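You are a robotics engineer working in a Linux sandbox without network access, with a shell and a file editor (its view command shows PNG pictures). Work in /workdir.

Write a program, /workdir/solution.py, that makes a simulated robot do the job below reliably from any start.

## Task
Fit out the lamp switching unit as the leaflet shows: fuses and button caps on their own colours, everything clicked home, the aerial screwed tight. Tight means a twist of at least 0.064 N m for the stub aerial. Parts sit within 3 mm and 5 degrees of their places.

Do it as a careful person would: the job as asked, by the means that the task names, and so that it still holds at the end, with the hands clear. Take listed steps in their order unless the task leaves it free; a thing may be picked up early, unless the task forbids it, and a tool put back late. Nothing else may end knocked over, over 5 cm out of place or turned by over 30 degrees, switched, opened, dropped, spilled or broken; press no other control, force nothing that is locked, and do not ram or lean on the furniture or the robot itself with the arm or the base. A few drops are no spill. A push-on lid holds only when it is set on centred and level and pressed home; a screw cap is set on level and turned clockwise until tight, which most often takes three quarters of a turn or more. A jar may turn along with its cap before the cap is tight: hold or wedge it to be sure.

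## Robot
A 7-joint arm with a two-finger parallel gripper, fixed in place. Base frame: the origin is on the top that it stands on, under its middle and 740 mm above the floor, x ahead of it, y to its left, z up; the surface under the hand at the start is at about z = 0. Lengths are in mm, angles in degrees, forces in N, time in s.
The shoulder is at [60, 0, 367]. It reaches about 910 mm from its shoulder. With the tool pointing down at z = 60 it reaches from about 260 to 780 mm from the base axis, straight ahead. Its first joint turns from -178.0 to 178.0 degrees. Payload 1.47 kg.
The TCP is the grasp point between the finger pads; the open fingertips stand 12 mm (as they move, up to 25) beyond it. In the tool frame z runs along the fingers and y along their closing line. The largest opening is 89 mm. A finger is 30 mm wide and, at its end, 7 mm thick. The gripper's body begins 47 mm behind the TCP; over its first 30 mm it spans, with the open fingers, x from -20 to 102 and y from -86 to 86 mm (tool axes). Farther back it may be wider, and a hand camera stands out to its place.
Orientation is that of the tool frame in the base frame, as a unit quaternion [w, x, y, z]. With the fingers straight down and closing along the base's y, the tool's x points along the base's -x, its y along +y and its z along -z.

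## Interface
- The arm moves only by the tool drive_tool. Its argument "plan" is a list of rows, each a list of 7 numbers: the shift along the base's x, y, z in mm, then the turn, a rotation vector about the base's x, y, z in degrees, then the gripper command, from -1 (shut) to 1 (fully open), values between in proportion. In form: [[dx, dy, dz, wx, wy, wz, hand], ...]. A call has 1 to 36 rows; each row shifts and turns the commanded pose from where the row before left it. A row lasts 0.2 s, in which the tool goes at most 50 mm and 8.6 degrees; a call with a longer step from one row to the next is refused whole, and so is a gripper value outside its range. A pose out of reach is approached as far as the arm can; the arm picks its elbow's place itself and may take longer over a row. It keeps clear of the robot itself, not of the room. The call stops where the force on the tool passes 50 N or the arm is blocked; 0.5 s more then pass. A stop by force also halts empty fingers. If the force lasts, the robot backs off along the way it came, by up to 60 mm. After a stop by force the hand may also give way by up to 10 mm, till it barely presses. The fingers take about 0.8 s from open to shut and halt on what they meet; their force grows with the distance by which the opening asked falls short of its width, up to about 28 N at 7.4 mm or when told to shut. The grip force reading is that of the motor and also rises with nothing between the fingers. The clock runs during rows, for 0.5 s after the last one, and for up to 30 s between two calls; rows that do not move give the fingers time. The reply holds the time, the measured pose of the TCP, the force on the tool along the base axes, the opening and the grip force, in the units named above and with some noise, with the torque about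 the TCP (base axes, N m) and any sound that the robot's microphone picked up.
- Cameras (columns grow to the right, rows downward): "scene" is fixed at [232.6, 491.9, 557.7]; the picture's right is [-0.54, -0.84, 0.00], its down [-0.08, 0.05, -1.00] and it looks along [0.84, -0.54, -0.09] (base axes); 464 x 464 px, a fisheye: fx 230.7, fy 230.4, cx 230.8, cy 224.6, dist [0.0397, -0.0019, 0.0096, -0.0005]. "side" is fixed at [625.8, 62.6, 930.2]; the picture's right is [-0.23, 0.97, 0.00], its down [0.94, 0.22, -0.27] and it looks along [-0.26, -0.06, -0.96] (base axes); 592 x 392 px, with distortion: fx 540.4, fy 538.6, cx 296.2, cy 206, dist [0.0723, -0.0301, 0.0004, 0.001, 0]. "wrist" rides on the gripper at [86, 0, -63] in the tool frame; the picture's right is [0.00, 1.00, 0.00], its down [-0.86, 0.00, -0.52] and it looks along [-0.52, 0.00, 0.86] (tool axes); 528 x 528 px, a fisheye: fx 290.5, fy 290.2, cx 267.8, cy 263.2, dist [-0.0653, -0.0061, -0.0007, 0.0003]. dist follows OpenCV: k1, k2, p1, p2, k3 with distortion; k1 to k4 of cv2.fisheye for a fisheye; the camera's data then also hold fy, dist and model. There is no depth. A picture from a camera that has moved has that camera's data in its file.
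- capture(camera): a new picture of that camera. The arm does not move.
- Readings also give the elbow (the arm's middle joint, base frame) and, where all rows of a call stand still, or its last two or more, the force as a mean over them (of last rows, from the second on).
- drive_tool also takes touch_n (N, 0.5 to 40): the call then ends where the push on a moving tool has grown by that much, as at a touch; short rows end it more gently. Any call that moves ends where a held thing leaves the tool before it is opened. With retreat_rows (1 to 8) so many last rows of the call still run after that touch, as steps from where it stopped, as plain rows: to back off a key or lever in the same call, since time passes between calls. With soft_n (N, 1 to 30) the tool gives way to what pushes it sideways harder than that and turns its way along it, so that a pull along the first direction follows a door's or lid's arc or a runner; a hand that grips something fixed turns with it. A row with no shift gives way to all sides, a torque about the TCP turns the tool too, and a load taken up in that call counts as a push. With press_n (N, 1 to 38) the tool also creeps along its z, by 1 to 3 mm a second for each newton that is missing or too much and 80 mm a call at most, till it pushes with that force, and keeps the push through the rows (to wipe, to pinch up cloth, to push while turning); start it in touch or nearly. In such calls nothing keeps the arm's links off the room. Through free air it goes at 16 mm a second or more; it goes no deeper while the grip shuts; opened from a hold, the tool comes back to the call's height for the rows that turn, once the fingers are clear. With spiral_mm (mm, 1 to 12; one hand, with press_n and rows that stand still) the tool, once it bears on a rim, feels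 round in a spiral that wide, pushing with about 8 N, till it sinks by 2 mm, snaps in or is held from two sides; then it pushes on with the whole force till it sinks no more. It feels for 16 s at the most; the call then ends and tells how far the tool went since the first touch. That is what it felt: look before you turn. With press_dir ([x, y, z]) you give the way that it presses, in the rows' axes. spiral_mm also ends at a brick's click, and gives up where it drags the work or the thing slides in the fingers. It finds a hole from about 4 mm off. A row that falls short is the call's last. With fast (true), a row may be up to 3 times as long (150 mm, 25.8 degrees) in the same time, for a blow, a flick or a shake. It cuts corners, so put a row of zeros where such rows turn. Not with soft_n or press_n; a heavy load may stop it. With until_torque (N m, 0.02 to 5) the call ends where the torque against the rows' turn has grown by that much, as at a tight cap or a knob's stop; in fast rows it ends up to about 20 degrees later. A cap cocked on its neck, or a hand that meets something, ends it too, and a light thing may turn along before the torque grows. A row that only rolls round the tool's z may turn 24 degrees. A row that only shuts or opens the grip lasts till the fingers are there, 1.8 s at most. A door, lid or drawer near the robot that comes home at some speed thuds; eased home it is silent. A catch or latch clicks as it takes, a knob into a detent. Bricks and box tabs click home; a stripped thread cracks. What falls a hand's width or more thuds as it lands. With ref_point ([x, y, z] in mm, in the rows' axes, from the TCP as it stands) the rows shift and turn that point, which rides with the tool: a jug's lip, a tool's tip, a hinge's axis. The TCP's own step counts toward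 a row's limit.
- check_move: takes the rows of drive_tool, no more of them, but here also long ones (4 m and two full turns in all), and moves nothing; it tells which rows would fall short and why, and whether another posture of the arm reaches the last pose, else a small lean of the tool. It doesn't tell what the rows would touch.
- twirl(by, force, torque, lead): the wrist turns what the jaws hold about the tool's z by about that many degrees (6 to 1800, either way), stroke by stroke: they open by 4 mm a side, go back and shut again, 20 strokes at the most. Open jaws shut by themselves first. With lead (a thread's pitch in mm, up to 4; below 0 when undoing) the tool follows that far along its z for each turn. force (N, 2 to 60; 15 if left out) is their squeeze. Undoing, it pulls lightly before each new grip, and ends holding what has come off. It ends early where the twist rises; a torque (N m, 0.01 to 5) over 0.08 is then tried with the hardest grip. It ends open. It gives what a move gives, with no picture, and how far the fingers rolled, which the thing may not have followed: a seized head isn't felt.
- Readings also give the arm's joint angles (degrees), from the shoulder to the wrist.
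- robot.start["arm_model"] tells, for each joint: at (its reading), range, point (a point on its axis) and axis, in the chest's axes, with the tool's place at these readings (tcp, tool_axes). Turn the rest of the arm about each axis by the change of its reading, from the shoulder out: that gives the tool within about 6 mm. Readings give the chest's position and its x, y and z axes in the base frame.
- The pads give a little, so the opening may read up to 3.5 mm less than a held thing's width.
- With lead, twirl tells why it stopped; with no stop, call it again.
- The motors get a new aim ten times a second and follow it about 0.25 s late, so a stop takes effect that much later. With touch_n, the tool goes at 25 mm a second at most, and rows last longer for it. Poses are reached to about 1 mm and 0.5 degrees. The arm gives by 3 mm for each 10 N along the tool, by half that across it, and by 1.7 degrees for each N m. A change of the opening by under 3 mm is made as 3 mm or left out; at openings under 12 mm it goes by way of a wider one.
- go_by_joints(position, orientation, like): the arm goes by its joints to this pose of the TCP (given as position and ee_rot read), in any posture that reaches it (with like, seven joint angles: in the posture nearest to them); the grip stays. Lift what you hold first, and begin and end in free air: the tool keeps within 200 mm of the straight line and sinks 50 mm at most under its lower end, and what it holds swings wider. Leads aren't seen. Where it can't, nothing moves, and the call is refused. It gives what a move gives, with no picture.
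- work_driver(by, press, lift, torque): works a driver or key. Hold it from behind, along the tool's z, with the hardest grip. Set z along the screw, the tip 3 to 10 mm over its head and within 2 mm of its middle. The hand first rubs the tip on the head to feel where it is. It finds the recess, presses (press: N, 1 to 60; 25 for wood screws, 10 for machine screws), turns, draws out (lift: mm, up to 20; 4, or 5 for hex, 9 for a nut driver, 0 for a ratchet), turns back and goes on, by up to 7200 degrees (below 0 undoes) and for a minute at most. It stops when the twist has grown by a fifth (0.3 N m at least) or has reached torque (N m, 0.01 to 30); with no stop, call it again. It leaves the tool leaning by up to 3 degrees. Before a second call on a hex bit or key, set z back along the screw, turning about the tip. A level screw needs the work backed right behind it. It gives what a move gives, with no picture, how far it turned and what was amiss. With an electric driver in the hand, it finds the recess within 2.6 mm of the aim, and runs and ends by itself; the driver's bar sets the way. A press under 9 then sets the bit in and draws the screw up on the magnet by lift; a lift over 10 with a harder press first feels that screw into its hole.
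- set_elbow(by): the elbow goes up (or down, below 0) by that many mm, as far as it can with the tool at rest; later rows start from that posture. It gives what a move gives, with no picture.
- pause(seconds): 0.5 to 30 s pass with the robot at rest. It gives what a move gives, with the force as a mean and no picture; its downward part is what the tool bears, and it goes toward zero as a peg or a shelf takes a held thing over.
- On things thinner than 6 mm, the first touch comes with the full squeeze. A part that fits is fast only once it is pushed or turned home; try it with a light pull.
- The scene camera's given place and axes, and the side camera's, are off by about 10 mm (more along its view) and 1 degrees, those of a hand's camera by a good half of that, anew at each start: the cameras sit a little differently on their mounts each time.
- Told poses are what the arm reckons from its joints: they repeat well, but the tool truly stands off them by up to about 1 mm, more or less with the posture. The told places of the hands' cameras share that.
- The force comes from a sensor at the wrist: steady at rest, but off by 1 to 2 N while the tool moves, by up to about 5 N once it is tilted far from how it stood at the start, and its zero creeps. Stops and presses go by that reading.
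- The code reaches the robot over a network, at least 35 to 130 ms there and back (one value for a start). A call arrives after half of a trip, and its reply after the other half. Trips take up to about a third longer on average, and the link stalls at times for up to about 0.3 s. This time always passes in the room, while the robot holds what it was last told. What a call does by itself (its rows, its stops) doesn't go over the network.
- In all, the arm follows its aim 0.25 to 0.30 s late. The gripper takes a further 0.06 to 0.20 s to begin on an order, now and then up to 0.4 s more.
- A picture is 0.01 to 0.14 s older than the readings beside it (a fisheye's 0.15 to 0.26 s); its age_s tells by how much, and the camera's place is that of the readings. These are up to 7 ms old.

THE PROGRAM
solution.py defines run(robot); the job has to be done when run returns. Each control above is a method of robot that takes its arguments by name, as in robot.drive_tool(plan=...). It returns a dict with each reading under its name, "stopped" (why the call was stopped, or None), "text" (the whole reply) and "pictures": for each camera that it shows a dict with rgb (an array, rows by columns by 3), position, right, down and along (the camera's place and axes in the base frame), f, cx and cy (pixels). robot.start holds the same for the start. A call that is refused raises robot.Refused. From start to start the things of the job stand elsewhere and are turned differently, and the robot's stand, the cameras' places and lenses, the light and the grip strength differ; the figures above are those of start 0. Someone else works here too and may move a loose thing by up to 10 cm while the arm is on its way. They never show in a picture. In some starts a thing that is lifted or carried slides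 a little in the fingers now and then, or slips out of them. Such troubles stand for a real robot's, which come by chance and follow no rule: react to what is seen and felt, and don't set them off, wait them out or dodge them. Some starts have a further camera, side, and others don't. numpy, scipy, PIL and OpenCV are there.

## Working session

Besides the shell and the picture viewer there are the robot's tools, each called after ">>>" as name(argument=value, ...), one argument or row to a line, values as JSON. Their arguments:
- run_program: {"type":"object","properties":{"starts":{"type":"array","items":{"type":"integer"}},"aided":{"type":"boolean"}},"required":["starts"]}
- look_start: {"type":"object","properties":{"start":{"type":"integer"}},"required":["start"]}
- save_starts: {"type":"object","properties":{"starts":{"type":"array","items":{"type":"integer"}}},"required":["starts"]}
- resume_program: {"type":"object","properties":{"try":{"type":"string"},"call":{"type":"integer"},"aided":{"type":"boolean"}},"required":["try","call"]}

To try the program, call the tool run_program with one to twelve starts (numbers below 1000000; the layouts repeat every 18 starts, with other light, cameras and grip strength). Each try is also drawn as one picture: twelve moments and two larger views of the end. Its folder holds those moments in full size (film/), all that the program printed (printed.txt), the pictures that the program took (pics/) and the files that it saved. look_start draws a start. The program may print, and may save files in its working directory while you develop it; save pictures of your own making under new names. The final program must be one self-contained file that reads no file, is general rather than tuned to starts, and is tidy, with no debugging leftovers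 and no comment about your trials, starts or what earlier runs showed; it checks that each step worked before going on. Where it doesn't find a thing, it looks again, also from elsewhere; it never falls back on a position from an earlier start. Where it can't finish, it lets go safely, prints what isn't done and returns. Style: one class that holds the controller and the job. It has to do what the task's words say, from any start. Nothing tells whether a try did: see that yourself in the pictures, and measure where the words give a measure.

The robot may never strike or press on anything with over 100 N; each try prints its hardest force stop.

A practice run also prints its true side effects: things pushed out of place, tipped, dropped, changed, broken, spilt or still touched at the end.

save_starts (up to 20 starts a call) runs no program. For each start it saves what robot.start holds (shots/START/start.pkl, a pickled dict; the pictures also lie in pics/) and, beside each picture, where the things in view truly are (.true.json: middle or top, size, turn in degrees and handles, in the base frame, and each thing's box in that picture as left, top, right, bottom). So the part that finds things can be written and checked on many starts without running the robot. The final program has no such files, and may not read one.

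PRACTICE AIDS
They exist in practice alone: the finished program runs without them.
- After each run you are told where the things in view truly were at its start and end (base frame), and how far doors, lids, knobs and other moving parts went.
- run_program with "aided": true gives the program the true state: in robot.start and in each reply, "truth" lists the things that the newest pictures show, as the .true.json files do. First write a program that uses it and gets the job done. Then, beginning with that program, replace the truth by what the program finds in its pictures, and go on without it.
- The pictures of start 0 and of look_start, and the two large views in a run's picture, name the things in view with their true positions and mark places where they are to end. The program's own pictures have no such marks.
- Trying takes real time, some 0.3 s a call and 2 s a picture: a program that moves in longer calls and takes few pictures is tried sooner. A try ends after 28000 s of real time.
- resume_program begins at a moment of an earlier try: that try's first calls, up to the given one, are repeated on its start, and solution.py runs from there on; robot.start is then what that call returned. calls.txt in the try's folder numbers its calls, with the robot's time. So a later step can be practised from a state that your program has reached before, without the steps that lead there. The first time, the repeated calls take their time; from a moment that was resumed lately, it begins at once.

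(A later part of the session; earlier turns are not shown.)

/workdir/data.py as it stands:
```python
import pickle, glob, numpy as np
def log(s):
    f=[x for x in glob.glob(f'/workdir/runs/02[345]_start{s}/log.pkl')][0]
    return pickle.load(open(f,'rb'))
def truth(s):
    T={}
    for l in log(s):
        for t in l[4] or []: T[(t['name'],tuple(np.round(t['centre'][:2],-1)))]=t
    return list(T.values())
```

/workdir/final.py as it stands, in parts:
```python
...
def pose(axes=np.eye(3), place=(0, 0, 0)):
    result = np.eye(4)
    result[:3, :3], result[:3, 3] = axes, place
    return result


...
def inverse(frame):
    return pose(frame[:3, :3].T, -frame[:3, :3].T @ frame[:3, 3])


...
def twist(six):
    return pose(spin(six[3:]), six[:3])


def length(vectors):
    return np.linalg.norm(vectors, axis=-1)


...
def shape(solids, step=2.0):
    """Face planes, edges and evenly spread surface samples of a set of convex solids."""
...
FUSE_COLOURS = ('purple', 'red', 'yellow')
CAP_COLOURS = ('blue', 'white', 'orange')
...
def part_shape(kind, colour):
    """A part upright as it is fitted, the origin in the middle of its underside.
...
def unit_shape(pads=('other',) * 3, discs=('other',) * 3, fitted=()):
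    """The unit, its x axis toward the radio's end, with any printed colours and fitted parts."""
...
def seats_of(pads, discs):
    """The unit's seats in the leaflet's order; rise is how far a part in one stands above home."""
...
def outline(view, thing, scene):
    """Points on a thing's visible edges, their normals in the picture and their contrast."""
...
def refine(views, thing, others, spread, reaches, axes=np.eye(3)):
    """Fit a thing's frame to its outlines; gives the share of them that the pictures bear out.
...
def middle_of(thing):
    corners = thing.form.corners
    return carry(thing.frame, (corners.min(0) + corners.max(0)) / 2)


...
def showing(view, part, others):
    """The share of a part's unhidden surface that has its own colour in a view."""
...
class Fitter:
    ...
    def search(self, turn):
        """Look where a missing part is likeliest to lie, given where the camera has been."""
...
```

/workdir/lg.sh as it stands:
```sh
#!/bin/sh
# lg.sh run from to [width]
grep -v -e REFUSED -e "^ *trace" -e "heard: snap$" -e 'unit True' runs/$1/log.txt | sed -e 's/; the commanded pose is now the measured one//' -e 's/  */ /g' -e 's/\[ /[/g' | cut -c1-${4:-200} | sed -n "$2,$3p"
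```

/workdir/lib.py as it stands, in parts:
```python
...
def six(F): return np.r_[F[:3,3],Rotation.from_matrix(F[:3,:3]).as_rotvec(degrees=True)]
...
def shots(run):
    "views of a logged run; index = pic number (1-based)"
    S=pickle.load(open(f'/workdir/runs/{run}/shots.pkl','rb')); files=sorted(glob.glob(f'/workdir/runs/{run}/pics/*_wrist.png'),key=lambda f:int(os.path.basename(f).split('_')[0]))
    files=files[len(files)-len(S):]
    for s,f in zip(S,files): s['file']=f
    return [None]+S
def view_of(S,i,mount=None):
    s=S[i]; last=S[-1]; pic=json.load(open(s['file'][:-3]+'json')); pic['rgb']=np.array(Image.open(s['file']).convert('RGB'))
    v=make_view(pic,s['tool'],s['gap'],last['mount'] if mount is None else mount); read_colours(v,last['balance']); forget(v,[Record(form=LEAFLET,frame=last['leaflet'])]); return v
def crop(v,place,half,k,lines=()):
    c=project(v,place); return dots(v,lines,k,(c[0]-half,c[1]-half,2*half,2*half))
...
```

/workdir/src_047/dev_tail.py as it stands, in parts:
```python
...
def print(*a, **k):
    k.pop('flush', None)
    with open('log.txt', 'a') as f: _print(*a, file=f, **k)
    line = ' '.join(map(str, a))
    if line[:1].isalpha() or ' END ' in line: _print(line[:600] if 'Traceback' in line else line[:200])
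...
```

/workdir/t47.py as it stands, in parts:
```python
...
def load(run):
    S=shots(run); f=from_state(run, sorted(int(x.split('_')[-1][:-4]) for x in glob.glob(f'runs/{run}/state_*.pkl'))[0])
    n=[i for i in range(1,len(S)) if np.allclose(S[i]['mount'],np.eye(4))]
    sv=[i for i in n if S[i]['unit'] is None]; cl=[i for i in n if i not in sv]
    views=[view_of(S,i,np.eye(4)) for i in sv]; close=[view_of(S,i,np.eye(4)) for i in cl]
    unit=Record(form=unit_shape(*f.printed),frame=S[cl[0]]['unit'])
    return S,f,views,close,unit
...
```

```bash
cd /workdir && n=$(./lg.sh 047_start152 1 999 | grep -n "does not go into" | head -1 | cut -d: -f1); ./lg.sh 047_start152 $((n-16)) $((n+14)) 240; echo ....; n=$(./lg.sh 047_start151 1 999 | grep -n "did not come down" | head -1 | cut -d: -f1); ./lg.sh 047_start151 $((n-8)) $((n+28)) 220
```

```text
#733 t1051/1399 pick pic79 braaer[681.8 -367.6 6. ] up[0. 1. -0.1] m0.54 s0.70 CARRY tot3.5 [682. -369. 31.] h-63 t12 gap25 q [-28. 60. -1. 67. -8. 43. 40.]
 gap 12.9 hold-planned [-0. 0. 0.] [-0. 0. -0.2]
#753 t1093/1449 put down braaer[270. -340. 7.] up[0. 1. 0.] m1.00 s1.00
 pic81 stock: braaer[266.6 -340.5 7. ] up[0. 1. 0.] m0.61 s0.78
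#757 t1099/1455 FOUND braaer[266.6 -340.5 7. ] up[0. 1. 0.] m0.61 s0.78 []
#763 t1108/1467 pick pic82 braaer[268.8 -337.8 7. ] up[0. 1. 0.] m0.60 s0.83 direct tot3.7 [272. -338. 29.] h-179 t53 gap25 q [-16. 50. -26. 100. -12. 77. 146.]
 gap 12.9 hold-planned [0. 0. -0.] [-0.6 -0. -0.1]
 inhand sup0.51 shift [0.5 -1.1] True mid [521.4 -303.6 56.9] moved [-0. -0. -0.9] []
#780 t1137/1497 insert brass aerial [521. -326. 53.] h-92 t-37 lean [-0.4 0.4] short 3.1 q [-46. 62. 0. 69. 26. 78. 34.]
 push 1.7:0.1 3.2:-0.1 3.7:1.6 4.5:3.2 4.6:4.6 4.7:6.3 4.7:6.5 4.7:7.6 side [0.8 -0.6] F [-0.5 -1.4]
 push 0.5:1.6 1.1:2.5 2.5:0.6 3.3:2.6 3.4:4.4 3.5:6.4 3.6:8.5 side [2.2 -1.6] F [-0.9 -2.1]
 push 0.0:1.8 0.6:3.3 3.9:-3.2 4.0:1.0 4.1:2.1 4.1:4.2 4.1:6.3 4.1:7.5 side [0.7 -1. ] F [-0.5 -1.9]
 push 0.5:2.8 0.9:3.0 3.7:1.3 3.7:2.1 3.8:4.1 3.9:6.2 3.9:7.5 side [0.6 -0.5] F [-0.2 -0.8]
 push 0.0:0.8 0.3:3.1 0.4:4.6 0.6:5.9 0.7:5.7 0.9:5.8 1.1:6.9 1.1:7.2 side [1.3 0.7] F [1. 0.5]
 push 0.1:1.7 0.2:3.3 0.4:4.8 0.5:4.6 0.5:6.7 0.9:6.8 1.5:8.7 side [-0.2 1.2] F [-1.4 1.3]
 push 1.0:2.2 3.7:-0.4 4.2:-0.6 4.3:2.6 4.3:4.7 4.3:6.5 4.3:6.4 4.3:7.4 side [-0.3 -0.4] F [-1.5 -1.3]
brass aerial: it does not go into its socket
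#929 t1324/1769 put down braaer[200. -370. 7.] up[0. 1. 0.] m1.00 s1.00
 pic87 stock: braaer[202.2 -370.1 6. ] up[0. 1. -0.1] m0.55 s0.87
#933 t1329/1774 FOUND braaer[202.2 -370.1 6. ] up[0. 1. -0.1] m0.55 s0.87 []
#939 t1339/1784 pick pic88 braaer[202.3 -371.2 6. ] up[0. 1. -0.1] m0.61 s0.79 direct tot5.6 [198. -369. 28.] h-29 t57 gap25 q [-45. 32. -50. 155. 114. 77. -166.]
 gap 12.9 hold-planned [-0. 0. 0.] [0.3 0. -0.2]
 inhand sup0.55 shift [0.3 -0.2] True mid [522.3 -304.1 57.7] moved [-0. 0. -0.2] []
#955 t1366/1816 insert brass aerial [527. -326. 53.] h-77 t-37 lean [-0.5 0.3] short 3.1 q [-43. 70. -1. 52. 20. 90. 27.]
 push 1.0:-0.1 3.4:-0.1 4.4:-0.2 5.3:-0.2 6.5:2.5 6.5:2.6 6.5:3.8 6.6:5.9 6.6:8.3 side [0.5 -0.5] F [-0.7 -1.2]
 in: tool-mouth [0.2 -0.5 -3.4] unit z 1.1 fast False
#979 t1394/1860 gauge pic91 brass aerial rise 3.7 fast False ['0.61*0.73', '0.63*0.74', '0.63*0.75', '0.62*0.75', '0.53*0.67'] []
#984 t1400/1866 gauge pic92 brass aerial rise 4.6 fast False ['0.79*0.62', '0.78*0.62', '0.77*0.62', '0.77*0.63', '0.76*0.63'] []
 #989 twirl fingers rolled: 1110.0 | strokes: 7
 #990 twirl fingers rolled: 309.0 | strokes: 4 | stopped: the twist at the wrist rose to the torque asked for
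 #991 twirl fingers rolled: 1.0 | strokes: 2 | stopped: the twist at the wrist rose to the torque asked for
....
 inhand sup0.67 shift [0.5 -0.6] True mid [390. -397.9 35.8] moved [-0. 0. -0.5] []
#104 t185/226 insert purple fuse [406. -414. 51.] h-46 t-31 lean [0. 0.5] short 0 q [-49. 62. -0. 66. -2. 83. -3.]
 push 0.7:0.0 2.1:0.0 2.5:1.9 3.7:2.5 4.1:3.4 4.5:4.2 5.2:5.6 5.3:6.3 6.5:7.1 6.8:8.4 7.0:9.8 7.2:10.4 7.5:11.9 7.9:13.2 11.8:7.1 12.0:9.5 12.2:11.8 12.2:11.8 12.3:13.7 side [-0.8 -1.2] F [-0.1 0.6]
 in: tool-mouth [-0.8 -0.7 -9.7] unit z 0.2 fast True
#138 t226/275 gauge pic21 purple fuse rise 0.1 fast True ['0.89*0.82', '0.89*0.81', '0.35*0.82', '0.31*0.58', '0.36*0.61', '0.10*0.34'] []
 pic22 stock: braaer[730.1 -379.1 6. ] up[-0. 1. -0.1] m0.67 s0.77 | redfus[723.2 -439.7 2.6] up[-0. 1. -0.] m0.53 s0.82
#144 t233/284 FOUND redfus[722.3 -438.5 4.3] up[-0.2 1. -0. ] m0.28 s0.61 propped []
#147 t249/308 DRAG pic24 redfus[724.6 -439.6 5.6] up[-0.3 1. -0.1] m0.57 s0.71 [0.4 -0.2 -0.9] [-24.7 43.4 -2.8] tot1.6 q [-39. 64. 6. 68. 16. 22. -37.]
red fuse: the fingers did not come down on it
 pic26 stock: redfus[723.5 -439.4 2.6] up[-0. 1. -0.] m0.55 s0.81
#161 t272/331 FOUND redfus[723. -438.4 4.2] up[-0.1 1. -0.1] m0.42 s0.70 propped []
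#164 t288/354 DRAG pic28 redfus[723.6 -439.3 4.1] up[0. 1. -0.1] m0.54 s0.64 [0.5 0.3 -0.9] [-37.8 32.1 6.5] tot4.3 q [-41. 76. 2. 41. 31. 50. -74.]
 #165 drive_tool out of reach, approached as far as the arm can: row 1 (row 1: the arm is stretched; short by 19.0 mm and 3.0 degrees)
red fuse: the hand was held up on its way
 pic30 stock: redfus[724.6 -439.4 2.6] up[-0. 1. -0.] m0.54 s0.80
#174 t301/370 FOUND redfus[724.3 -439.4 2.8] up[-0. 1. -0.] m0.52 s0.72 propped []
#177 t314/388 DRAG pic32 redfus[724.3 -439.4 4.1] up[-0. 1. -0.2] m0.57 s0.75 [0.3 -0.2 -0.9] [-25.1 43. 4.8] tot1.7 q [-33. 62. 0. 72. 6. 16. -9.]
 pic33 stock: redrad[655.7 -299.4 6. ] up[0. -0. 1.] m0.44 s0.69 | braaer[732. -378.2 6. ] up[-0. 1. -0.1] m0.54 s0.90 | redfus[733.1 -440.5 2.6] up[0. 1. 0.] m0.43 s0.57
 pic34 stock: braaer[731.2 -379. 6. ] up[-0. 1. -0.1] m0.67 s0.74 | redfus[722.8 -438.9 2.6] up[-0. 1. -0.] m0.54 s0.83
#193 t347/424 FOUND redfus[722.1 -438.3 4.5] up[-0.1 1. -0.1] m0.41 s0.89 propped []
#196 t358/441 pick pic36 redfus[722.9 -438.8 4.6] up[-0.1 1. -0.1] m0.56 s0.86 CARRY tot13.5 [720. -438. 32.] h-12 t36 gap24 q [-35. 63. 1. 71. 46. 18. -64.]
red fuse: the fingers did not close on it
 pic38 stock: redfus[733.7 -427.4 2.6] up[0. 1. -0.] m0.52 s0.78 | yelfus[690.3 -328.5 2.6] up[-0. 1. -0.] m0.56 s1.00
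#215 t388/471 FOUND redfus[733.7 -427.4 2.6] up[0. 1. -0.] m0.52 s0.78 []
#218 t394/478 pick pic39 redfus[733.1 -427. 2.6] up[0. 1. -0.] m0.53 s0.83 CARRY tot4.8 [732. -427. 29.] h-21 t36 gap31 q [-31. 63. -1. 73. 36. 11. -44.]
 gap 18.9 hold-planned [-0. -0.1 0. ] [0.4 -0. -0.3]
#239 t434/522 put down redfus[230. -330. 2.6] up[-0. 1. -0.] m1.00 s1.00
 pic41 stock: blurel[315.6 -277.7 10.5] up[0. 1. -0.] m0.42 s0.76 | redfus[229.7 -330.2 2.6] up[-0. 1. -0.] m0.52 s0.84
#245 t441/529 FOUND redfus[229.7 -330.2 2.6] up[-0. 1. -0.] m0.52 s0.84 []
#250 t449/537 pick pic42 redfus[230.8 -331.6 2.6] up[-0. 1. -0.] m0.52 s0.76 direct tot3.7 [220. -350. 25.] h60 t59 gap31 q [-107. 54. 25. 94. 12. 86. -149.]
 gap 18.9 hold-planned [0. -0.1 -0. ] [0. -0. 0.]
 inhand sup0.69 shift [0.4 0.5] True mid [431.1 -356.7 34.9] moved [-0. 0. 0.4] []
#263 t473/563 insert red fuse [448. -374. 49.] h-45 t-31 lean [0. 0.5] short 0 q [-44. 61. -1. 67. 2. 82. 0.]
 push 1.3:0.0 2.3:0.0 4.3:1.5 4.7:2.3 5.4:3.5 5.8:4.4 5.9:4.6 6.1:6.0 6.4:7.8 7.3:7.9 7.6:9.1 7.7:9.6 8.2:11.2 8.5:12.6 12.7:7.2 12.8:8.9 12.8:8.9 13.0:10.9 13.2:13.1 side [-0.2 -0.2] F [0.1 1.8]
 in: tool-mouth [-0.4 -0.2 -9.7] unit z -0.1 fast True
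#297 t514/615 gauge pic45 red fuse rise 0.2 fast True ['1.00*0.80', '1.00*0.80', '0.54*0.73', '0.51*0.73', '0.15*0.34', '0.15*0.33'] []
 pic46 stock: redrad[655.2 -298.7 6. ] up[0. 0. 1.] m0.47 s0.86 | braaer[732.4 -378.1 6. ] up[-0. 1. -0.1] m0.69 s0.70 | yelfus[691.5 -326.3 2.6] up[0. 1. -0.] m0.61 s0.82
```

```bash
cd /workdir && cat > t54.py <<'EOF'
import re,glob,numpy as np
rows=[]; inh=[]; rises=[]
for f in sorted(glob.glob('runs/04[0-7]_*/log.txt')+glob.glob('runs/038_*/log.txt')):
    L=open(f).read().splitlines(); kind=None
    for i,l in enumerate(L):
        m=re.search(r'insert (\w+) (\w+) .* t(-?\d+) .*short ([\d.]+)',l)
        if m: kind,tilt,short=m[2],abs(int(m[3])),float(m[4])
        if 'PRESS' in l: kind=None
        m=re.search(r'push (.*) side \[(.*?)\]',l)
        if m and kind:
            s=np.hypot(*map(float,m[2].split())); nxt=[x for x in L[i+1:i+4] if 'heard' not in x]
            rows.append((kind,tilt>10,s,'in:' in nxt[0],'fast True' in nxt[0],short,f[5:-8],i,m[1][-70:]))
        m=re.search(r'inhand sup([\d.]+) shift \[(.*?)\] (\w+)',l)
        if m: inh.append((float(m[1]),m[2],m[3],f[5:-8],[x for x in L[max(0,i-12):i] if ' pick ' in x][-1:] ,[x for x in L[:i] if 'unit True' in x][-1].split()[0]))
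        m=re.search(r'gauge pic\d+ (\w+) (\w+) rise (-?[\d.]+)',l)
        if m: rises.append((m[2],float(m[3]),f[5:-8],i))
for k in ('fuse','cap','relay','radio','aerial'):
    for t in (0,1):
        s=[r[2] for r in rows if r[0]==k and r[1]==t and r[3] and (r[4] or k=='aerial')]
        if s: print(k,'tilted'*t,len(s),np.percentile(s,[50,90,99,100]).round(1))
print('entered, not fast:'); [print('  ',r) for r in rows if r[3] and not r[4] and r[0]!='aerial' and (r[5]==0 or r[2]>2)]
print('big side, not entered:'); [print('  ',r) for r in rows if not r[3] and r[2]>2.5]
print('weak in hand'); [print('  ',r[:4],r[5],r[4][0].split()[4][:6] if r[4] else '') for r in inh if r[0]<.3 or r[2]=='False']
print('low rises',[r for r in rises if r[1]<-1.2])
EOF
python t54.py | cut -c1-220; cat t21.py
```

```text
fuse tilted 112 [0.8 1.1 1.5 1.8]
cap  74 [0.6 1.5 2.1 2.1]
cap tilted 37 [1.  1.6 2.6 2.9]
relay  16 [0.8 1.3 1.9 2.1]
relay tilted 95 [1.1 1.7 2.3 2.5]
radio  28 [0.3 0.5 0.6 0.6]
radio tilted 7 [0.3 0.5 0.5 0.5]
aerial tilted 36 [0.6 1.2 1.9 2. ]
entered, not fast:
   ('fuse', True, np.float64(4.004996878900157), True, False, 0.0, '038_start125', 38, '11.7 8.8:13.3 9.2:14.3 9.8:15.6 9.9:15.6 10.5:17.7 10.6:17.7 10.6:18.6')
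   ('cap', True, np.float64(9.79081201943945), True, False, 0.0, '038_start125', 146, '.3:13.1 5.8:12.9 6.1:12.2 7.2:11.7 8.2:11.6 9.4:12.0 9.5:14.7 9.6:15.1')
   ('fuse', True, np.float64(0.5), True, False, 0.0, '040_start126', 47, '3:6.6 8.9:8.5 9.3:10.5 9.3:11.3 9.8:13.0 10.1:17.5 10.1:17.6 10.2:21.2')
   ('fuse', True, np.float64(0.894427190999916), True, False, 0.0, '040_start126', 214, '5.1:8.7 5.6:10.4 6.1:13.0 6.3:14.0 7.8:12.8 7.8:14.7 7.9:17.1 8.0:20.0')
   ('fuse', True, np.float64(0.3), True, False, 0.0, '040_start127', 49, '.7 8.8:15.8 8.9:16.4 10.5:13.9 10.5:15.7 10.6:17.6 10.6:17.5 10.7:18.7')
   ('relay', True, np.float64(6.3), True, False, 0.0, '047_start144', 178, '.1 7.2:5.3 8.0:5.6 9.0:6.6 9.6:6.2 10.5:6.8 11.0:6.9 12.3:6.6 13.9:6.2')
   ('fuse', True, np.float64(1.140175425099138), True, False, 0.0, '047_start150', 35, ' 10.0:12.2 10.1:14.1 10.2:16.3 10.4:17.8 10.5:16.8 10.5:16.8 10.7:19.1')
big side, not entered:
   ('aerial', True, np.float64(2.720294101747089), False, False, 3.1, '047_start152', 175, '0.5:1.6 1.1:2.5 2.5:0.6 3.3:2.6 3.4:4.4 3.5:6.4 3.6:8.5')
weak in hand
   (0.43, '-1.  -3.3', 'False', '038_start115') pic79 blurel
   (0.17, '0.1 3.3', 'False', '038_start117') pic61 blurel
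   (0.35, '-0.1 -3.4', 'False', '038_start121') pic65 blurel
   (0.29, '0.1 0.2', 'True', '038_start125') pic76 whicap
   (0.57, ' 0.4 -3.2', 'False', '038_start125') pic114 blurel
   (0.65, '-2.2 -4.1', 'False', '040_start126') pic131 redfus
   (0.28, '0.  0.5', 'True', '040_start127') pic37 blucap
   (0.46, '-0.3 -5. ', 'False', '040_start134') pic53 blurel
   (0.68, ' 0.2 -2.9', 'False', '040_start134') pic75 blurel
   (0.38, '0.1 4. ', 'False', '040_start137') pic41 whicap
   (0.21, '0.3 0.5', 'True', '040_start138') pic41 blucap
   (0.19, ' 0.3 -2.8', 'False', '040_start138') pic55 oracap
   (0.25, '0.5 0.4', 'True', '046_start2024') pic36 blucap
   (0.28, '0.3 1. ', 'True', '046_start2043') pic41 blucap
   (0.23, '0.1 0.2', 'True', '046_start2092') pic22 purfus
   (0.27, '-0.3  0.1', 'True', '046_start2092') pic41 blucap
   (0.29, '-0.1 -1. ', 'True', '046_start2092') pic72 blurel
   (0.26, '-0.2 -1. ', 'True', '047_start126') pic57 blurel
   (0.17, ' 0.7 -0.4', 'False', '047_start145') pic40 blucap
   (0.17, '0.5 0.3', 'False', '047_start145') pic46 blucap
   (0.16, '0.7 0.7', 'False', '047_start145') pic52 blucap
   (0.22, '0.5 0.3', 'True', '047_start145') pic58 blucap
   (0.29, '-0.1  0.6', 'True', '047_start145') pic79 blurel
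   (0.27, '-0.  -0.5', 'True', '047_start148') pic14 purfus
   (0.23, '0.  0.1', 'True', '047_start148') pic35 blucap
   (0.28, '-0.9 -0.3', 'True', '047_start148') pic80 braaer
low rises [('relay', -6.6, '047_start144', 184), ('relay', -6.0, '047_start144', 187), ('relay', -6.0, '047_start144', 190), ('relay', -6.5, '047_start144', 193)]
from lib import *
# t21.py run half k pic:x,y,z ...
S=shots(sys.argv[1]); half=int(sys.argv[2]); k=int(sys.argv[3]); ims=[]
for a in sys.argv[4:]:
    n,_,p=a.partition(':'); v=view_of(S,int(n))
    im=crop(v,np.array([float(x) for x in p.split(',')]),half,k) if p else cv2.resize(v.rgb.clip(0,255).astype(np.uint8),(2*half*k,)*2,interpolation=cv2.INTER_AREA)
    o=np.zeros((2*half*k,2*half*k,3),np.uint8); o[:im.shape[0],:im.shape[1]]=im; cv2.putText(o,n,(4,18),0,.6,(255,255,0),2); ims.append(o)
w=max(1,1300//(2*half*k))
while len(ims)%w and len(ims)>w: ims.append(ims[0]*0)
Image.fromarray(np.vstack([np.hstack(ims[i:i+w]) for i in range(0,len(ims),w)])).save('tmp/v.png')
```

```bash
cd /workdir && cat > t55.py <<'EOF'
from lib import *
# in-hand views with the model outline
ims=[]
for a in sys.argv[1:]:
    run,n=a.split(':'); S=shots(run); n=int(n); s=S[n]; v=view_of(S,n); kind,col,hold=s['held']
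    part=Record(form=part_shape(kind,col),frame=s['tool']@hold); unit=Record(form=unit_shape(FUSE_COLOURS,CAP_COLOURS),frame=s['unit'])
    l=outline(v,part,[part,v.hand,unit]); sh=showing(v,part,[unit])
    im=crop(v,middle_of(part),54,4,[l]); o=np.zeros((432,432,3),np.uint8); o[:im.shape[0],:im.shape[1]]=im[:432,:432]
    cv2.putText(o,f'{run[9:]}:{n} show {sh:.2f} n{len(l.points)}',(4,18),0,.6,(255,255,0),2); ims.append(o)
while len(ims)%3: ims.append(ims[0]*0)
Image.fromarray(np.vstack([np.hstack(ims[i:i+3]) for i in range(0,len(ims),3)])).save('tmp/v.png')
EOF
grep -B3 "inhand sup0.33 shift" runs/047_start144/log.txt | cut -c1-100; grep -B3 "inhand sup0.51 shift" runs/047_start152/log.txt | cut -c1-100; python t55.py 047_start145:40 047_start145:52 047_start145:79 047_start144:79 047_start152:84 047_start148:14
```

```text
      gap 28.0 hold-planned [-0.  -0.1  0. ] [-0.  0.  0.]
      pic78 unit True sup0.73 agree0.43 [0.1 0.5 0.1] 0.05
      pic79 unit True sup0.69 agree0.41 [-0.1 -0.3  0.1] -0.12
      inhand sup0.33 shift [ 0.1 -1.3] True mid [ 293.5 -146.3   41.4] moved [ 0. -0. -1.] []
      gap 12.9 hold-planned [ 0.  0. -0.] [-0.6 -0.  -0.1]
      pic83 unit True sup0.74 agree0.37 [1.1 0.4 1.1] -0.10
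      pic84 unit True sup0.68 agree0.34 [ 0.1 -0.1  0.2] -0.00
      inhand sup0.51 shift [ 0.5 -1.1] True mid [ 521.4 -303.6   56.9] moved [-0.  -0.  -0.9] []
```

View /workdir/tmp/v.png

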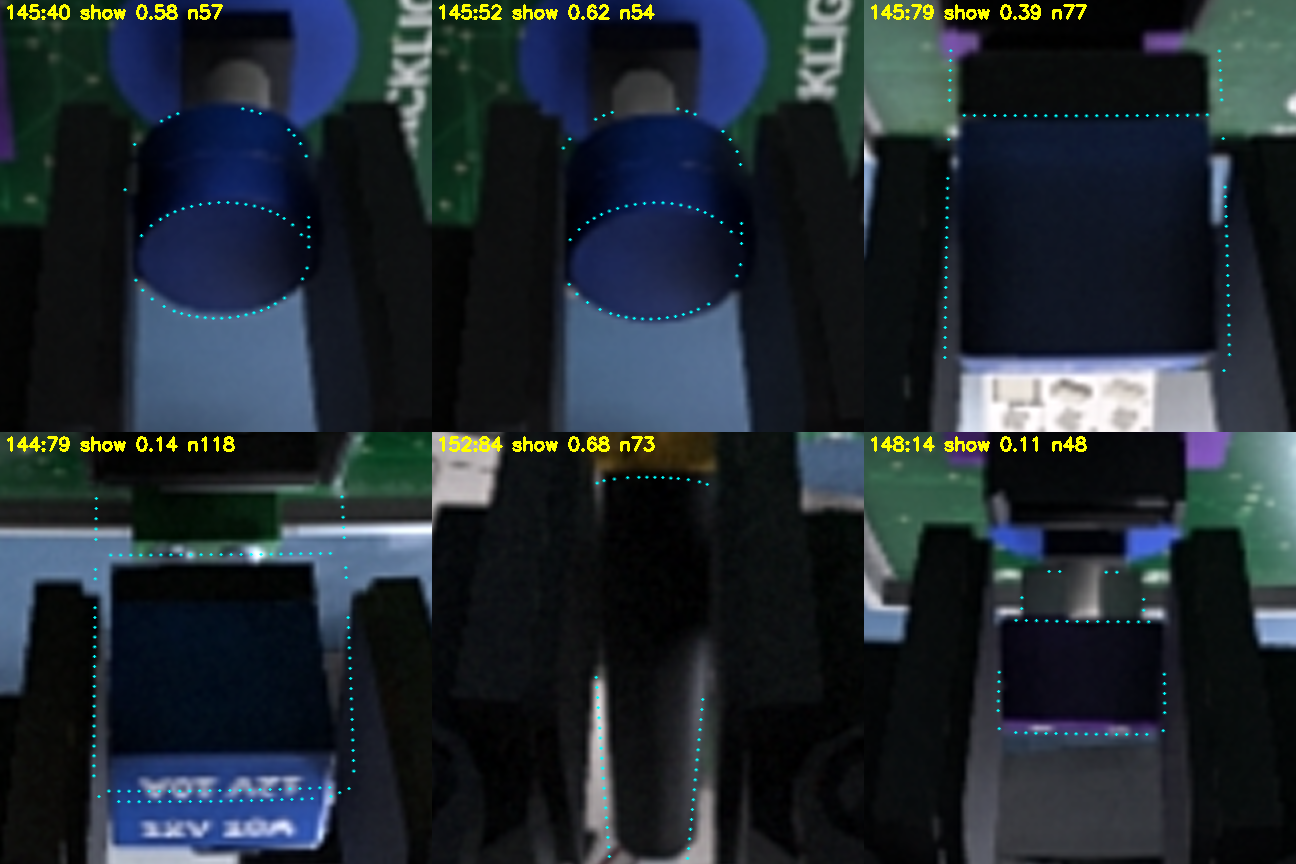

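```bash
cd /workdir && cat > t56.py <<'EOF'
from lib import *
import re,time
def cases(pattern):
  for f in sorted(glob.glob(pattern)):
    L=open(f+'/log.txt').read().splitlines(); run=f[5:]
    for i,l in enumerate(L):
        m=re.search(r'inhand sup([\d.]+) shift \[(.*?)\] (\w+)',l)
        if m:
            n=int(re.search(r'pic(\d+)',L[i-1])[1]); pushes=0; res='-'
            for x in L[i+1:]:
                if ' push ' in x: pushes+=1
                if ' in: ' in x: res='fast' if 'True' in x else 'in'; break
                if x[:1].isalpha(): res=x.split(': ')[-1][:22]; break
            yield run,n,float(m[1]),m[3],pushes,res
def setup(S,n):
    s=S[n]; v=view_of(S,n); kind,col,hold=s['held']; seats=seats_of(FUSE_COLOURS,CAP_COLOURS)
    fitted=tuple((x.kind,x.colour,tuple(x.place+round(r)*Z)) for x,r in zip(seats,s['rises']) if r is not None)
    unit=Record(form=unit_shape(FUSE_COLOURS,CAP_COLOURS,fitted),frame=S[n+1]['unit'] if n+1<len(S) and length((S[n+1]['unit']-s['unit'])[:3,3])<3 else s['unit'])
    return v,Record(kind=kind,colour=col,form=part_shape(kind,col),frame=s['tool']@hold),unit,s['tool']
if __name__=='__main__':
  out=[]; last=None
  for run,n,sup,ok,pushes,res in cases(sys.argv[1]):
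    if run!=last: S=shots(run); last=run
    v,part,unit,tool=setup(S,n); before=part.frame; t=time.time()
    own=Record(**vars(part)); s0=refine([v],own,[unit],[0.5,3,.01,.01,.01,.01],(8,4,2,2),v.camera[:3,:3])
    piv=pose(tool[:3,:3],middle_of(part)); riv=[]
    for dx,dz,a in [(0,0,0),(5,0,0),(-5,0,0),(0,5,0),(0,-5,0),(0,0,20),(0,0,-20)]:
        r=Record(form=part.form,frame=piv@twist(np.array([dx,0,dz,0,a,0.]))@inverse(piv)@before)
        s=refine([v],r,[unit],[5,.5,5,.01,15,.01],(14,9,5,3,2,2),tool[:3,:3])
        riv.append((s,(r.frame-before)[:3,3],six(inverse(piv)@r.frame@inverse(before)@piv)[[0,2,4]]))
    out.append(dict(run=run,n=n,kind=part.kind,col=part.colour,sup=sup,ok=ok,pushes=pushes,res=res,s0=s0,riv=riv,shift=(own.frame-before)[:3,3]@v.camera[:3,:2],t=time.time()-t,show=showing(v,own,[unit])))
  pickle.dump(out,open(sys.argv[2],'wb'))
EOF
export OMP_NUM_THREADS=1 OPENBLAS_NUM_THREADS=1; (time python t56.py 'runs/04[67]_*' tmp/h1.pkl) 2>&1 | tail -4 & (time python t56.py 'runs/0[34][80]_start1*' tmp/h2.pkl) 2>&1 | tail -4; wait
cat > t57.py <<'EOF'
import pickle,numpy as np
np.set_printoptions(precision=1,suppress=True)
O=pickle.load(open('tmp/h1.pkl','rb'))+pickle.load(open('tmp/h2.pkl','rb')); print(len(O),np.mean([o['t'] for o in O]))
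for o in O:
    b=max(o['riv'],key=lambda r:r[0]); gain=b[0]-o['s0']; d=np.linalg.norm(b[1])
    bad=o['pushes']!=1 or o['res'] not in('fast','in') or (o['res']=='in' and o['kind']!='aerial')
    if bad and o['kind']!='radio' or (gain>.08 and d>2.5): print('BAD ' if bad else 'good',o['run'][:3]+o['run'][9:],o['n'],o['col'][:3],o['kind'],o['ok'],o['pushes'],o['res'][:12],f"s0 {o['s0']:.2f} best {b[0]:.2f} d{d:.1f}",b[2],f"show {o['show']:.2f}")
EOF
python t57.py
```

```text
real	1m34.785s
user	1m32.860s
sys	0m0.650s

real	1m46.140s
user	1m44.057s
sys	0m0.795s
427 0.17950829577390148
good 046129 60 blu relay True 1 fast s0 0.58 best 0.78 d2.7 [0.3 3.1 8.8] show 0.83
BAD  0462003 45 yel fuse True 2 fast s0 0.58 best 0.63 d2.2 [-0.6  1.1 -5.8] show 0.41
good 0462003 50 blu cap True 1 fast s0 0.45 best 0.54 d2.8 [-2.1  0.1 -5.7] show 0.24
good 0462003 69 blu relay True 1 fast s0 0.60 best 0.77 d2.5 [ 0.1  2.7 10.2] show 0.82
good 0462003 77 blu relay True 1 fast s0 0.43 best 0.68 d3.8 [-2.3  2.2 -2.1] show 0.44
good 0462003 92 bra aerial True 1 in s0 0.68 best 0.77 d2.8 [1.2 0.9 4.4] show 0.80
good 0462024 23 red fuse True 1 fast s0 0.54 best 0.64 d6.3 [ 3.7 -6.3 -7.2] show 0.29
good 0462024 63 blu relay True 1 fast s0 0.45 best 0.92 d7.8 [-0.4  5.1 24.7] show 0.44
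good 0462030 49 ora cap True 1 fast s0 0.53 best 0.70 d6.1 [  3.3  -2.3 -51.2] show 0.53
BAD  0462040 17 pur fuse True 3 fast s0 0.74 best 0.91 d1.9 [ 0.3 -2.2 -6.7] show 0.43
BAD  0462040 37 yel fuse True 3 fast s0 0.87 best 0.89 d1.0 [ 1.4 -1.1 -4.8] show 0.38
good 0462040 57 blu relay True 1 fast s0 0.35 best 0.47 d2.6 [-2.2  0.9 -0.8] show 0.72
good 0462043 17 pur fuse True 1 fast s0 0.52 best 0.64 d8.1 [  6.8  -6.8 -10. ] show 0.15
good 0462043 111 bra aerial True 1 in s0 0.51 best 0.62 d13.6 [ 12.  -13.   -9.1] show 0.81
good 0462059 38 red fuse True 1 fast s0 0.61 best 0.80 d2.6 [ 2.6 -1.9 -4.8] show 0.31
good 0462090 36 yel fuse True 1 fast s0 0.49 best 0.61 d2.6 [ 2.2 -2.2 -3.7] show 0.06
good 0462090 60 blu relay True 1 fast s0 0.43 best 0.60 d6.8 [  3.7  -9.2 -16.3] show 0.70
good 0462092 22 pur fuse True 1 fast s0 0.23 best 0.38 d8.0 [ 4.2 -3.8 14. ] show 0.13
good 0462092 27 red fuse True 1 fast s0 0.49 best 0.63 d3.3 [ 2.5 -2.8 -2.6] show 0.43
good 0462092 46 whi cap True 1 fast s0 0.35 best 0.45 d11.2 [  7.1  -7.  -53. ] show 0.39
good 0462092 86 bra aerial True 1 in s0 0.43 best 0.64 d3.2 [1.1 1.3 5.6] show 0.72
BAD  047126 57 blu relay True 7 fast s0 0.26 best 0.64 d3.5 [-0.9  2.  -4.7] show 0.61
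good 047144 16 pur fuse True 1 fast s0 0.52 best 0.76 d5.8 [ 3.7 -4.4  0.3] show 0.05
good 047144 56 whi cap True 1 fast s0 0.42 best 0.54 d3.3 [-1.7  1.5 -9.5] show 0.64
BAD  047144 79 blu relay True 1 in s0 0.33 best 0.62 d5.3 [  5.   -8.1 -24. ] show 0.15
good 047145 29 red fuse True 1 fast s0 0.63 best 0.75 d3.1 [-1.   2.1 -5. ] show 0.24
BAD  047145 40 blu cap False 0 it has shift s0 0.15 best 0.18 d8.7 [ -4.6  -2.6 -30.9] show 0.60
BAD  047145 46 blu cap False 0 it has shift s0 0.15 best 0.18 d9.4 [ -5.3  -2.9 -30.1] show 0.60
BAD  047145 52 blu cap False 0 it has shift s0 0.16 best 0.19 d10.6 [ -6.4  -2.8 -33.1] show 0.60
BAD  047145 79 blu relay True 7 it does not  s0 0.29 best 0.72 d9.1 [-6.  6. -2.] show 0.36
good 047145 85 blu relay True 1 fast s0 0.47 best 0.66 d20.6 [ -7.    5.1 -50.8] show 0.41
good 047145 93 blu relay True 1 fast s0 0.59 best 0.75 d3.0 [-1.8  1.4 -2.3] show 0.43
BAD  047145 101 blu relay True 3 fast s0 0.48 best 0.82 d3.1 [-1.2  3.6  3.2] show 0.79
good 047146 21 pur fuse True 1 fast s0 0.40 best 0.62 d3.1 [ 1.3  0.8 12.6] show 0.14
good 047146 68 blu relay True 1 fast s0 0.36 best 0.49 d2.7 [-0.4  4.   9.6] show 0.75
good 047146 78 red radio True 1 fast s0 0.54 best 0.69 d3.2 [-2.3  2.  -0.9] show 0.73
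good 047146 86 bra aerial True 1 in s0 0.59 best 0.77 d13.3 [  0.6   1.2 -28.4] show 0.78
good 047147 72 blu relay True 1 fast s0 0.78 best 0.87 d2.6 [0.2 2.6 2.5] show 0.85
good 047147 86 bra aerial True 1 in s0 0.32 best 0.55 d4.5 [0.3 0.2 9. ] show 0.78
good 047148 14 pur fuse True 1 fast s0 0.27 best 0.57 d4.2 [ 1.4  0.3 18.5] show 0.12
BAD  047148 80 bra aerial True 2 in s0 0.28 best 0.67 d7.9 [ 1.4 -0.2 14.2] show 0.81
good 047149 68 blu relay True 1 fast s0 0.37 best 0.69 d3.7 [1.1 3.9 7.3] show 0.75
good 047149 94 bra aerial True 1 in s0 0.59 best 0.73 d6.8 [  0.6   2.6 -11.5] show 0.72
BAD  047150 25 red fuse True 2 in s0 0.72 best 0.78 d1.2 [ 1.3 -1.2 -3.7] show 0.62
good 047150 76 red radio True 1 fast s0 0.58 best 0.73 d6.0 [-4.4  4.  -0.4] show 0.66
good 047150 85 bra aerial True 1 in s0 0.48 best 0.58 d7.9 [  3.2  -2.  -24.7] show 0.68
good 047151 52 yel fuse True 1 fast s0 0.77 best 0.92 d3.1 [ 2.3 -2.2 -1. ] show 0.42
BAD  047151 90 red radio True 2 fast s0 0.56 best 0.65 d2.7 [-2.   1.7 -0.6] show 0.63
good 047152 55 blu relay True 1 fast s0 0.61 best 0.71 d2.7 [-1.9  4.9 11.1] show 0.78
good 047152 63 blu relay True 1 fast s0 0.43 best 0.65 d3.2 [-1.4  2.4 -2.1] show 0.43
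BAD  047152 84 bra aerial True 7 it does not  s0 0.51 best 0.59 d6.9 [ 1.4  1.9 14.4] show 0.72
good 047152 90 bra aerial True 1 in s0 0.55 best 0.67 d6.6 [-1.3  1.6 -9.9] show 0.74
good 038112 14 pur fuse True 1 fast s0 0.35 best 0.66 d6.6 [ 6.  -4.7 -6.2] show 0.12
good 038112 46 ora cap True 1 fast s0 0.50 best 0.61 d2.9 [-1.1  2.7  0.1] show 0.71
BAD  038112 67 blu relay True 3 fast s0 0.38 best 0.70 d2.5 [-0.3  1.9 -2.4] show 0.67
good 038113 78 blu relay True 1 fast s0 0.42 best 0.59 d2.7 [-1.5  1.6 -2.1] show 0.40
BAD  038114 25 red fuse True 3 fast s0 0.65 best 0.86 d3.6 [ 2.  -3.9 -6.2] show 0.50
good 038114 82 bra aerial True 1 in s0 0.45 best 0.64 d17.3 [ 6.7 -5.5 18.4] show 0.76
good 038115 64 whi cap True 1 fast s0 0.42 best 0.52 d3.5 [-0.6  3.5  2.5] show 0.58
BAD  038115 79 blu relay False 0 it has shift s0 0.43 best 0.73 d5.9 [-0.3  5.1 -3.8] show 0.66
good 038115 85 blu relay True 1 fast s0 0.46 best 0.54 d3.2 [-1.8  2.3 -1.2] show 0.66
BAD  038117 61 blu relay False 0 it has shift s0 0.17 best 0.69 d3.1 [ 3.3  1.6 -7.4] show 0.43
good 038117 67 blu relay True 1 fast s0 0.38 best 0.61 d4.2 [-2.6  2.9 -1.4] show 0.43
good 038121 35 yel fuse True 1 fast s0 0.68 best 0.79 d2.6 [ 3.3 -1.7 -7.5] show 0.50
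BAD  038121 65 blu relay False 0 it has shift s0 0.35 best 0.65 d4.1 [0.2 4.8 4.4] show 0.79
good 038121 71 blu relay True 1 fast s0 0.46 best 0.62 d3.3 [-2.8  2.7  3.3] show 0.57
good 038121 81 red radio True 1 fast s0 0.45 best 0.80 d7.8 [-5.7  5.1 -2.4] show 0.74
good 038123 15 pur fuse True 1 fast s0 0.60 best 0.81 d3.8 [ 2.4 -4.1 -6.9] show 0.25
good 038123 58 blu relay True 1 fast s0 0.56 best 0.70 d3.4 [0.7 3.8 6.6] show 0.66
good 038123 68 blu relay True 1 fast s0 0.49 best 0.66 d2.6 [-0.1  2.2 -1.9] show 0.49
good 038123 79 bra aerial True 1 in s0 0.57 best 0.65 d4.9 [ 1.6 -1.1  6.2] show 0.63
BAD  038124 17 pur fuse True 3 fast s0 0.55 best 0.58 d2.7 [-0.6  2.2 -2.8] show 0.06
good 038124 67 blu relay True 1 fast s0 0.42 best 0.70 d6.8 [-2.1  6.3 -1.7] show 0.37
BAD  038125 25 red fuse True 1 in s0 0.56 best 0.90 d2.6 [ 2.4 -2.4 -5.5] show 0.33
BAD  038125 76 whi cap True 1 in s0 0.29 best 0.43 d3.0 [-2.4  1.2 -2.8] show 0.15
good 038125 94 whi cap True 1 fast s0 0.35 best 0.59 d3.0 [ 2.  -2.6 -2.8] show 0.21
BAD  038125 114 blu relay False 0 it has shift s0 0.57 best 0.46 d0.3 [  3.8  -2.1 -13.5] show 0.69
good 038125 120 blu relay True 1 fast s0 0.31 best 0.60 d6.1 [-1.6  5.8  0.1] show 0.53
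good 038125 141 bra aerial True 1 in s0 0.52 best 0.60 d4.3 [ 3.  -0.   3.2] show 0.65
BAD  040126 35 pur fuse True 6 in s0 0.61 best 0.61 d2.6 [ 1.5 -0.7  0. ] show 0.11
BAD  040126 106 red fuse True 7 it does not  s0 0.59 best 0.71 d4.6 [ 2.9 -3.2 -0.9] show 0.24
BAD  040126 131 red fuse False 2 in s0 0.65 best 0.75 d5.9 [ 5.6 -0.2 -0.2] show 0.27
BAD  040127 30 yel fuse True 3 in s0 0.65 best 0.72 d0.9 [-0.4  0.9  0. ] show 0.32
good 040127 71 blu relay True 1 fast s0 0.64 best 0.79 d2.6 [ 0.2  2.5 10.3] show 0.73
BAD  040128 17 pur fuse True 3 fast s0 0.42 best 0.48 d11.7 [ 6.9 -6.  15.3] show 0.13
good 040128 34 yel fuse True 1 fast s0 0.56 best 0.69 d6.4 [ 4.8 -3.3  3.6] show 0.06
good 040128 39 blu cap True 1 fast s0 0.44 best 0.59 d5.3 [ -2.3  -3.  -20.1] show 0.29
good 040128 73 red radio True 1 fast s0 0.56 best 0.76 d2.6 [-1.9  1.8 -0. ] show 0.74
BAD  040134 53 blu relay False 0 it has shift s0 0.46 best 0.82 d8.6 [-0.1  7.7 -4.3] show 0.40
good 040134 59 blu relay True 1 fast s0 0.34 best 0.54 d5.0 [-2.7  3.6 -2.4] show 0.46
good 040134 67 blu relay True 1 fast s0 0.56 best 0.80 d16.6 [ -4.3   5.7 -44.2] show 0.46
BAD  040134 75 blu relay False 0 it has shift s0 0.68 best 0.78 d2.9 [ 1.5  2.5 -0.2] show 0.60
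good 040136 75 blu relay True 1 fast s0 0.65 best 0.73 d2.7 [-0.1  3.4  6.4] show 0.76
good 040136 86 bra aerial True 1 in s0 0.68 best 0.85 d4.2 [ 0.7 -0.3  7.4] show 0.71
BAD  040137 17 pur fuse True 3 fast s0 0.53 best 0.79 d3.8 [ 3.3 -3.5 -6.3] show 0.11
BAD  040137 41 whi cap False 0 it has shift s0 0.38 best 0.46 d10.5 [ -5.1  -2.4 -44. ] show 0.59
BAD  040137 60 blu relay True 3 fast s0 0.63 best 0.66 d1.4 [-1.1  0.3 -0.7] show 0.67
good 040137 81 blu relay True 1 fast s0 0.41 best 0.60 d3.9 [-2.5  2.5 -1.3] show 0.59
good 040138 36 yel fuse True 1 fast s0 0.54 best 0.71 d3.6 [ 3.1 -2.6 -2.6] show 0.40
BAD  040138 55 ora cap False 0 it has shift s0 0.19 best 0.47 d5.0 [-1.8  4.2 -4. ] show 0.21
good 040138 74 blu relay True 1 fast s0 0.54 best 0.80 d3.2 [-0.1  4.4 10.2] show 0.73
good 040140 46 ora cap True 1 fast s0 0.54 best 0.82 d4.7 [  2.   -0.7 -49.4] show 0.69
good 040141 24 red fuse True 1 fast s0 0.84 best 0.94 d2.9 [-1.   2.3 -2.6] show 0.73
```

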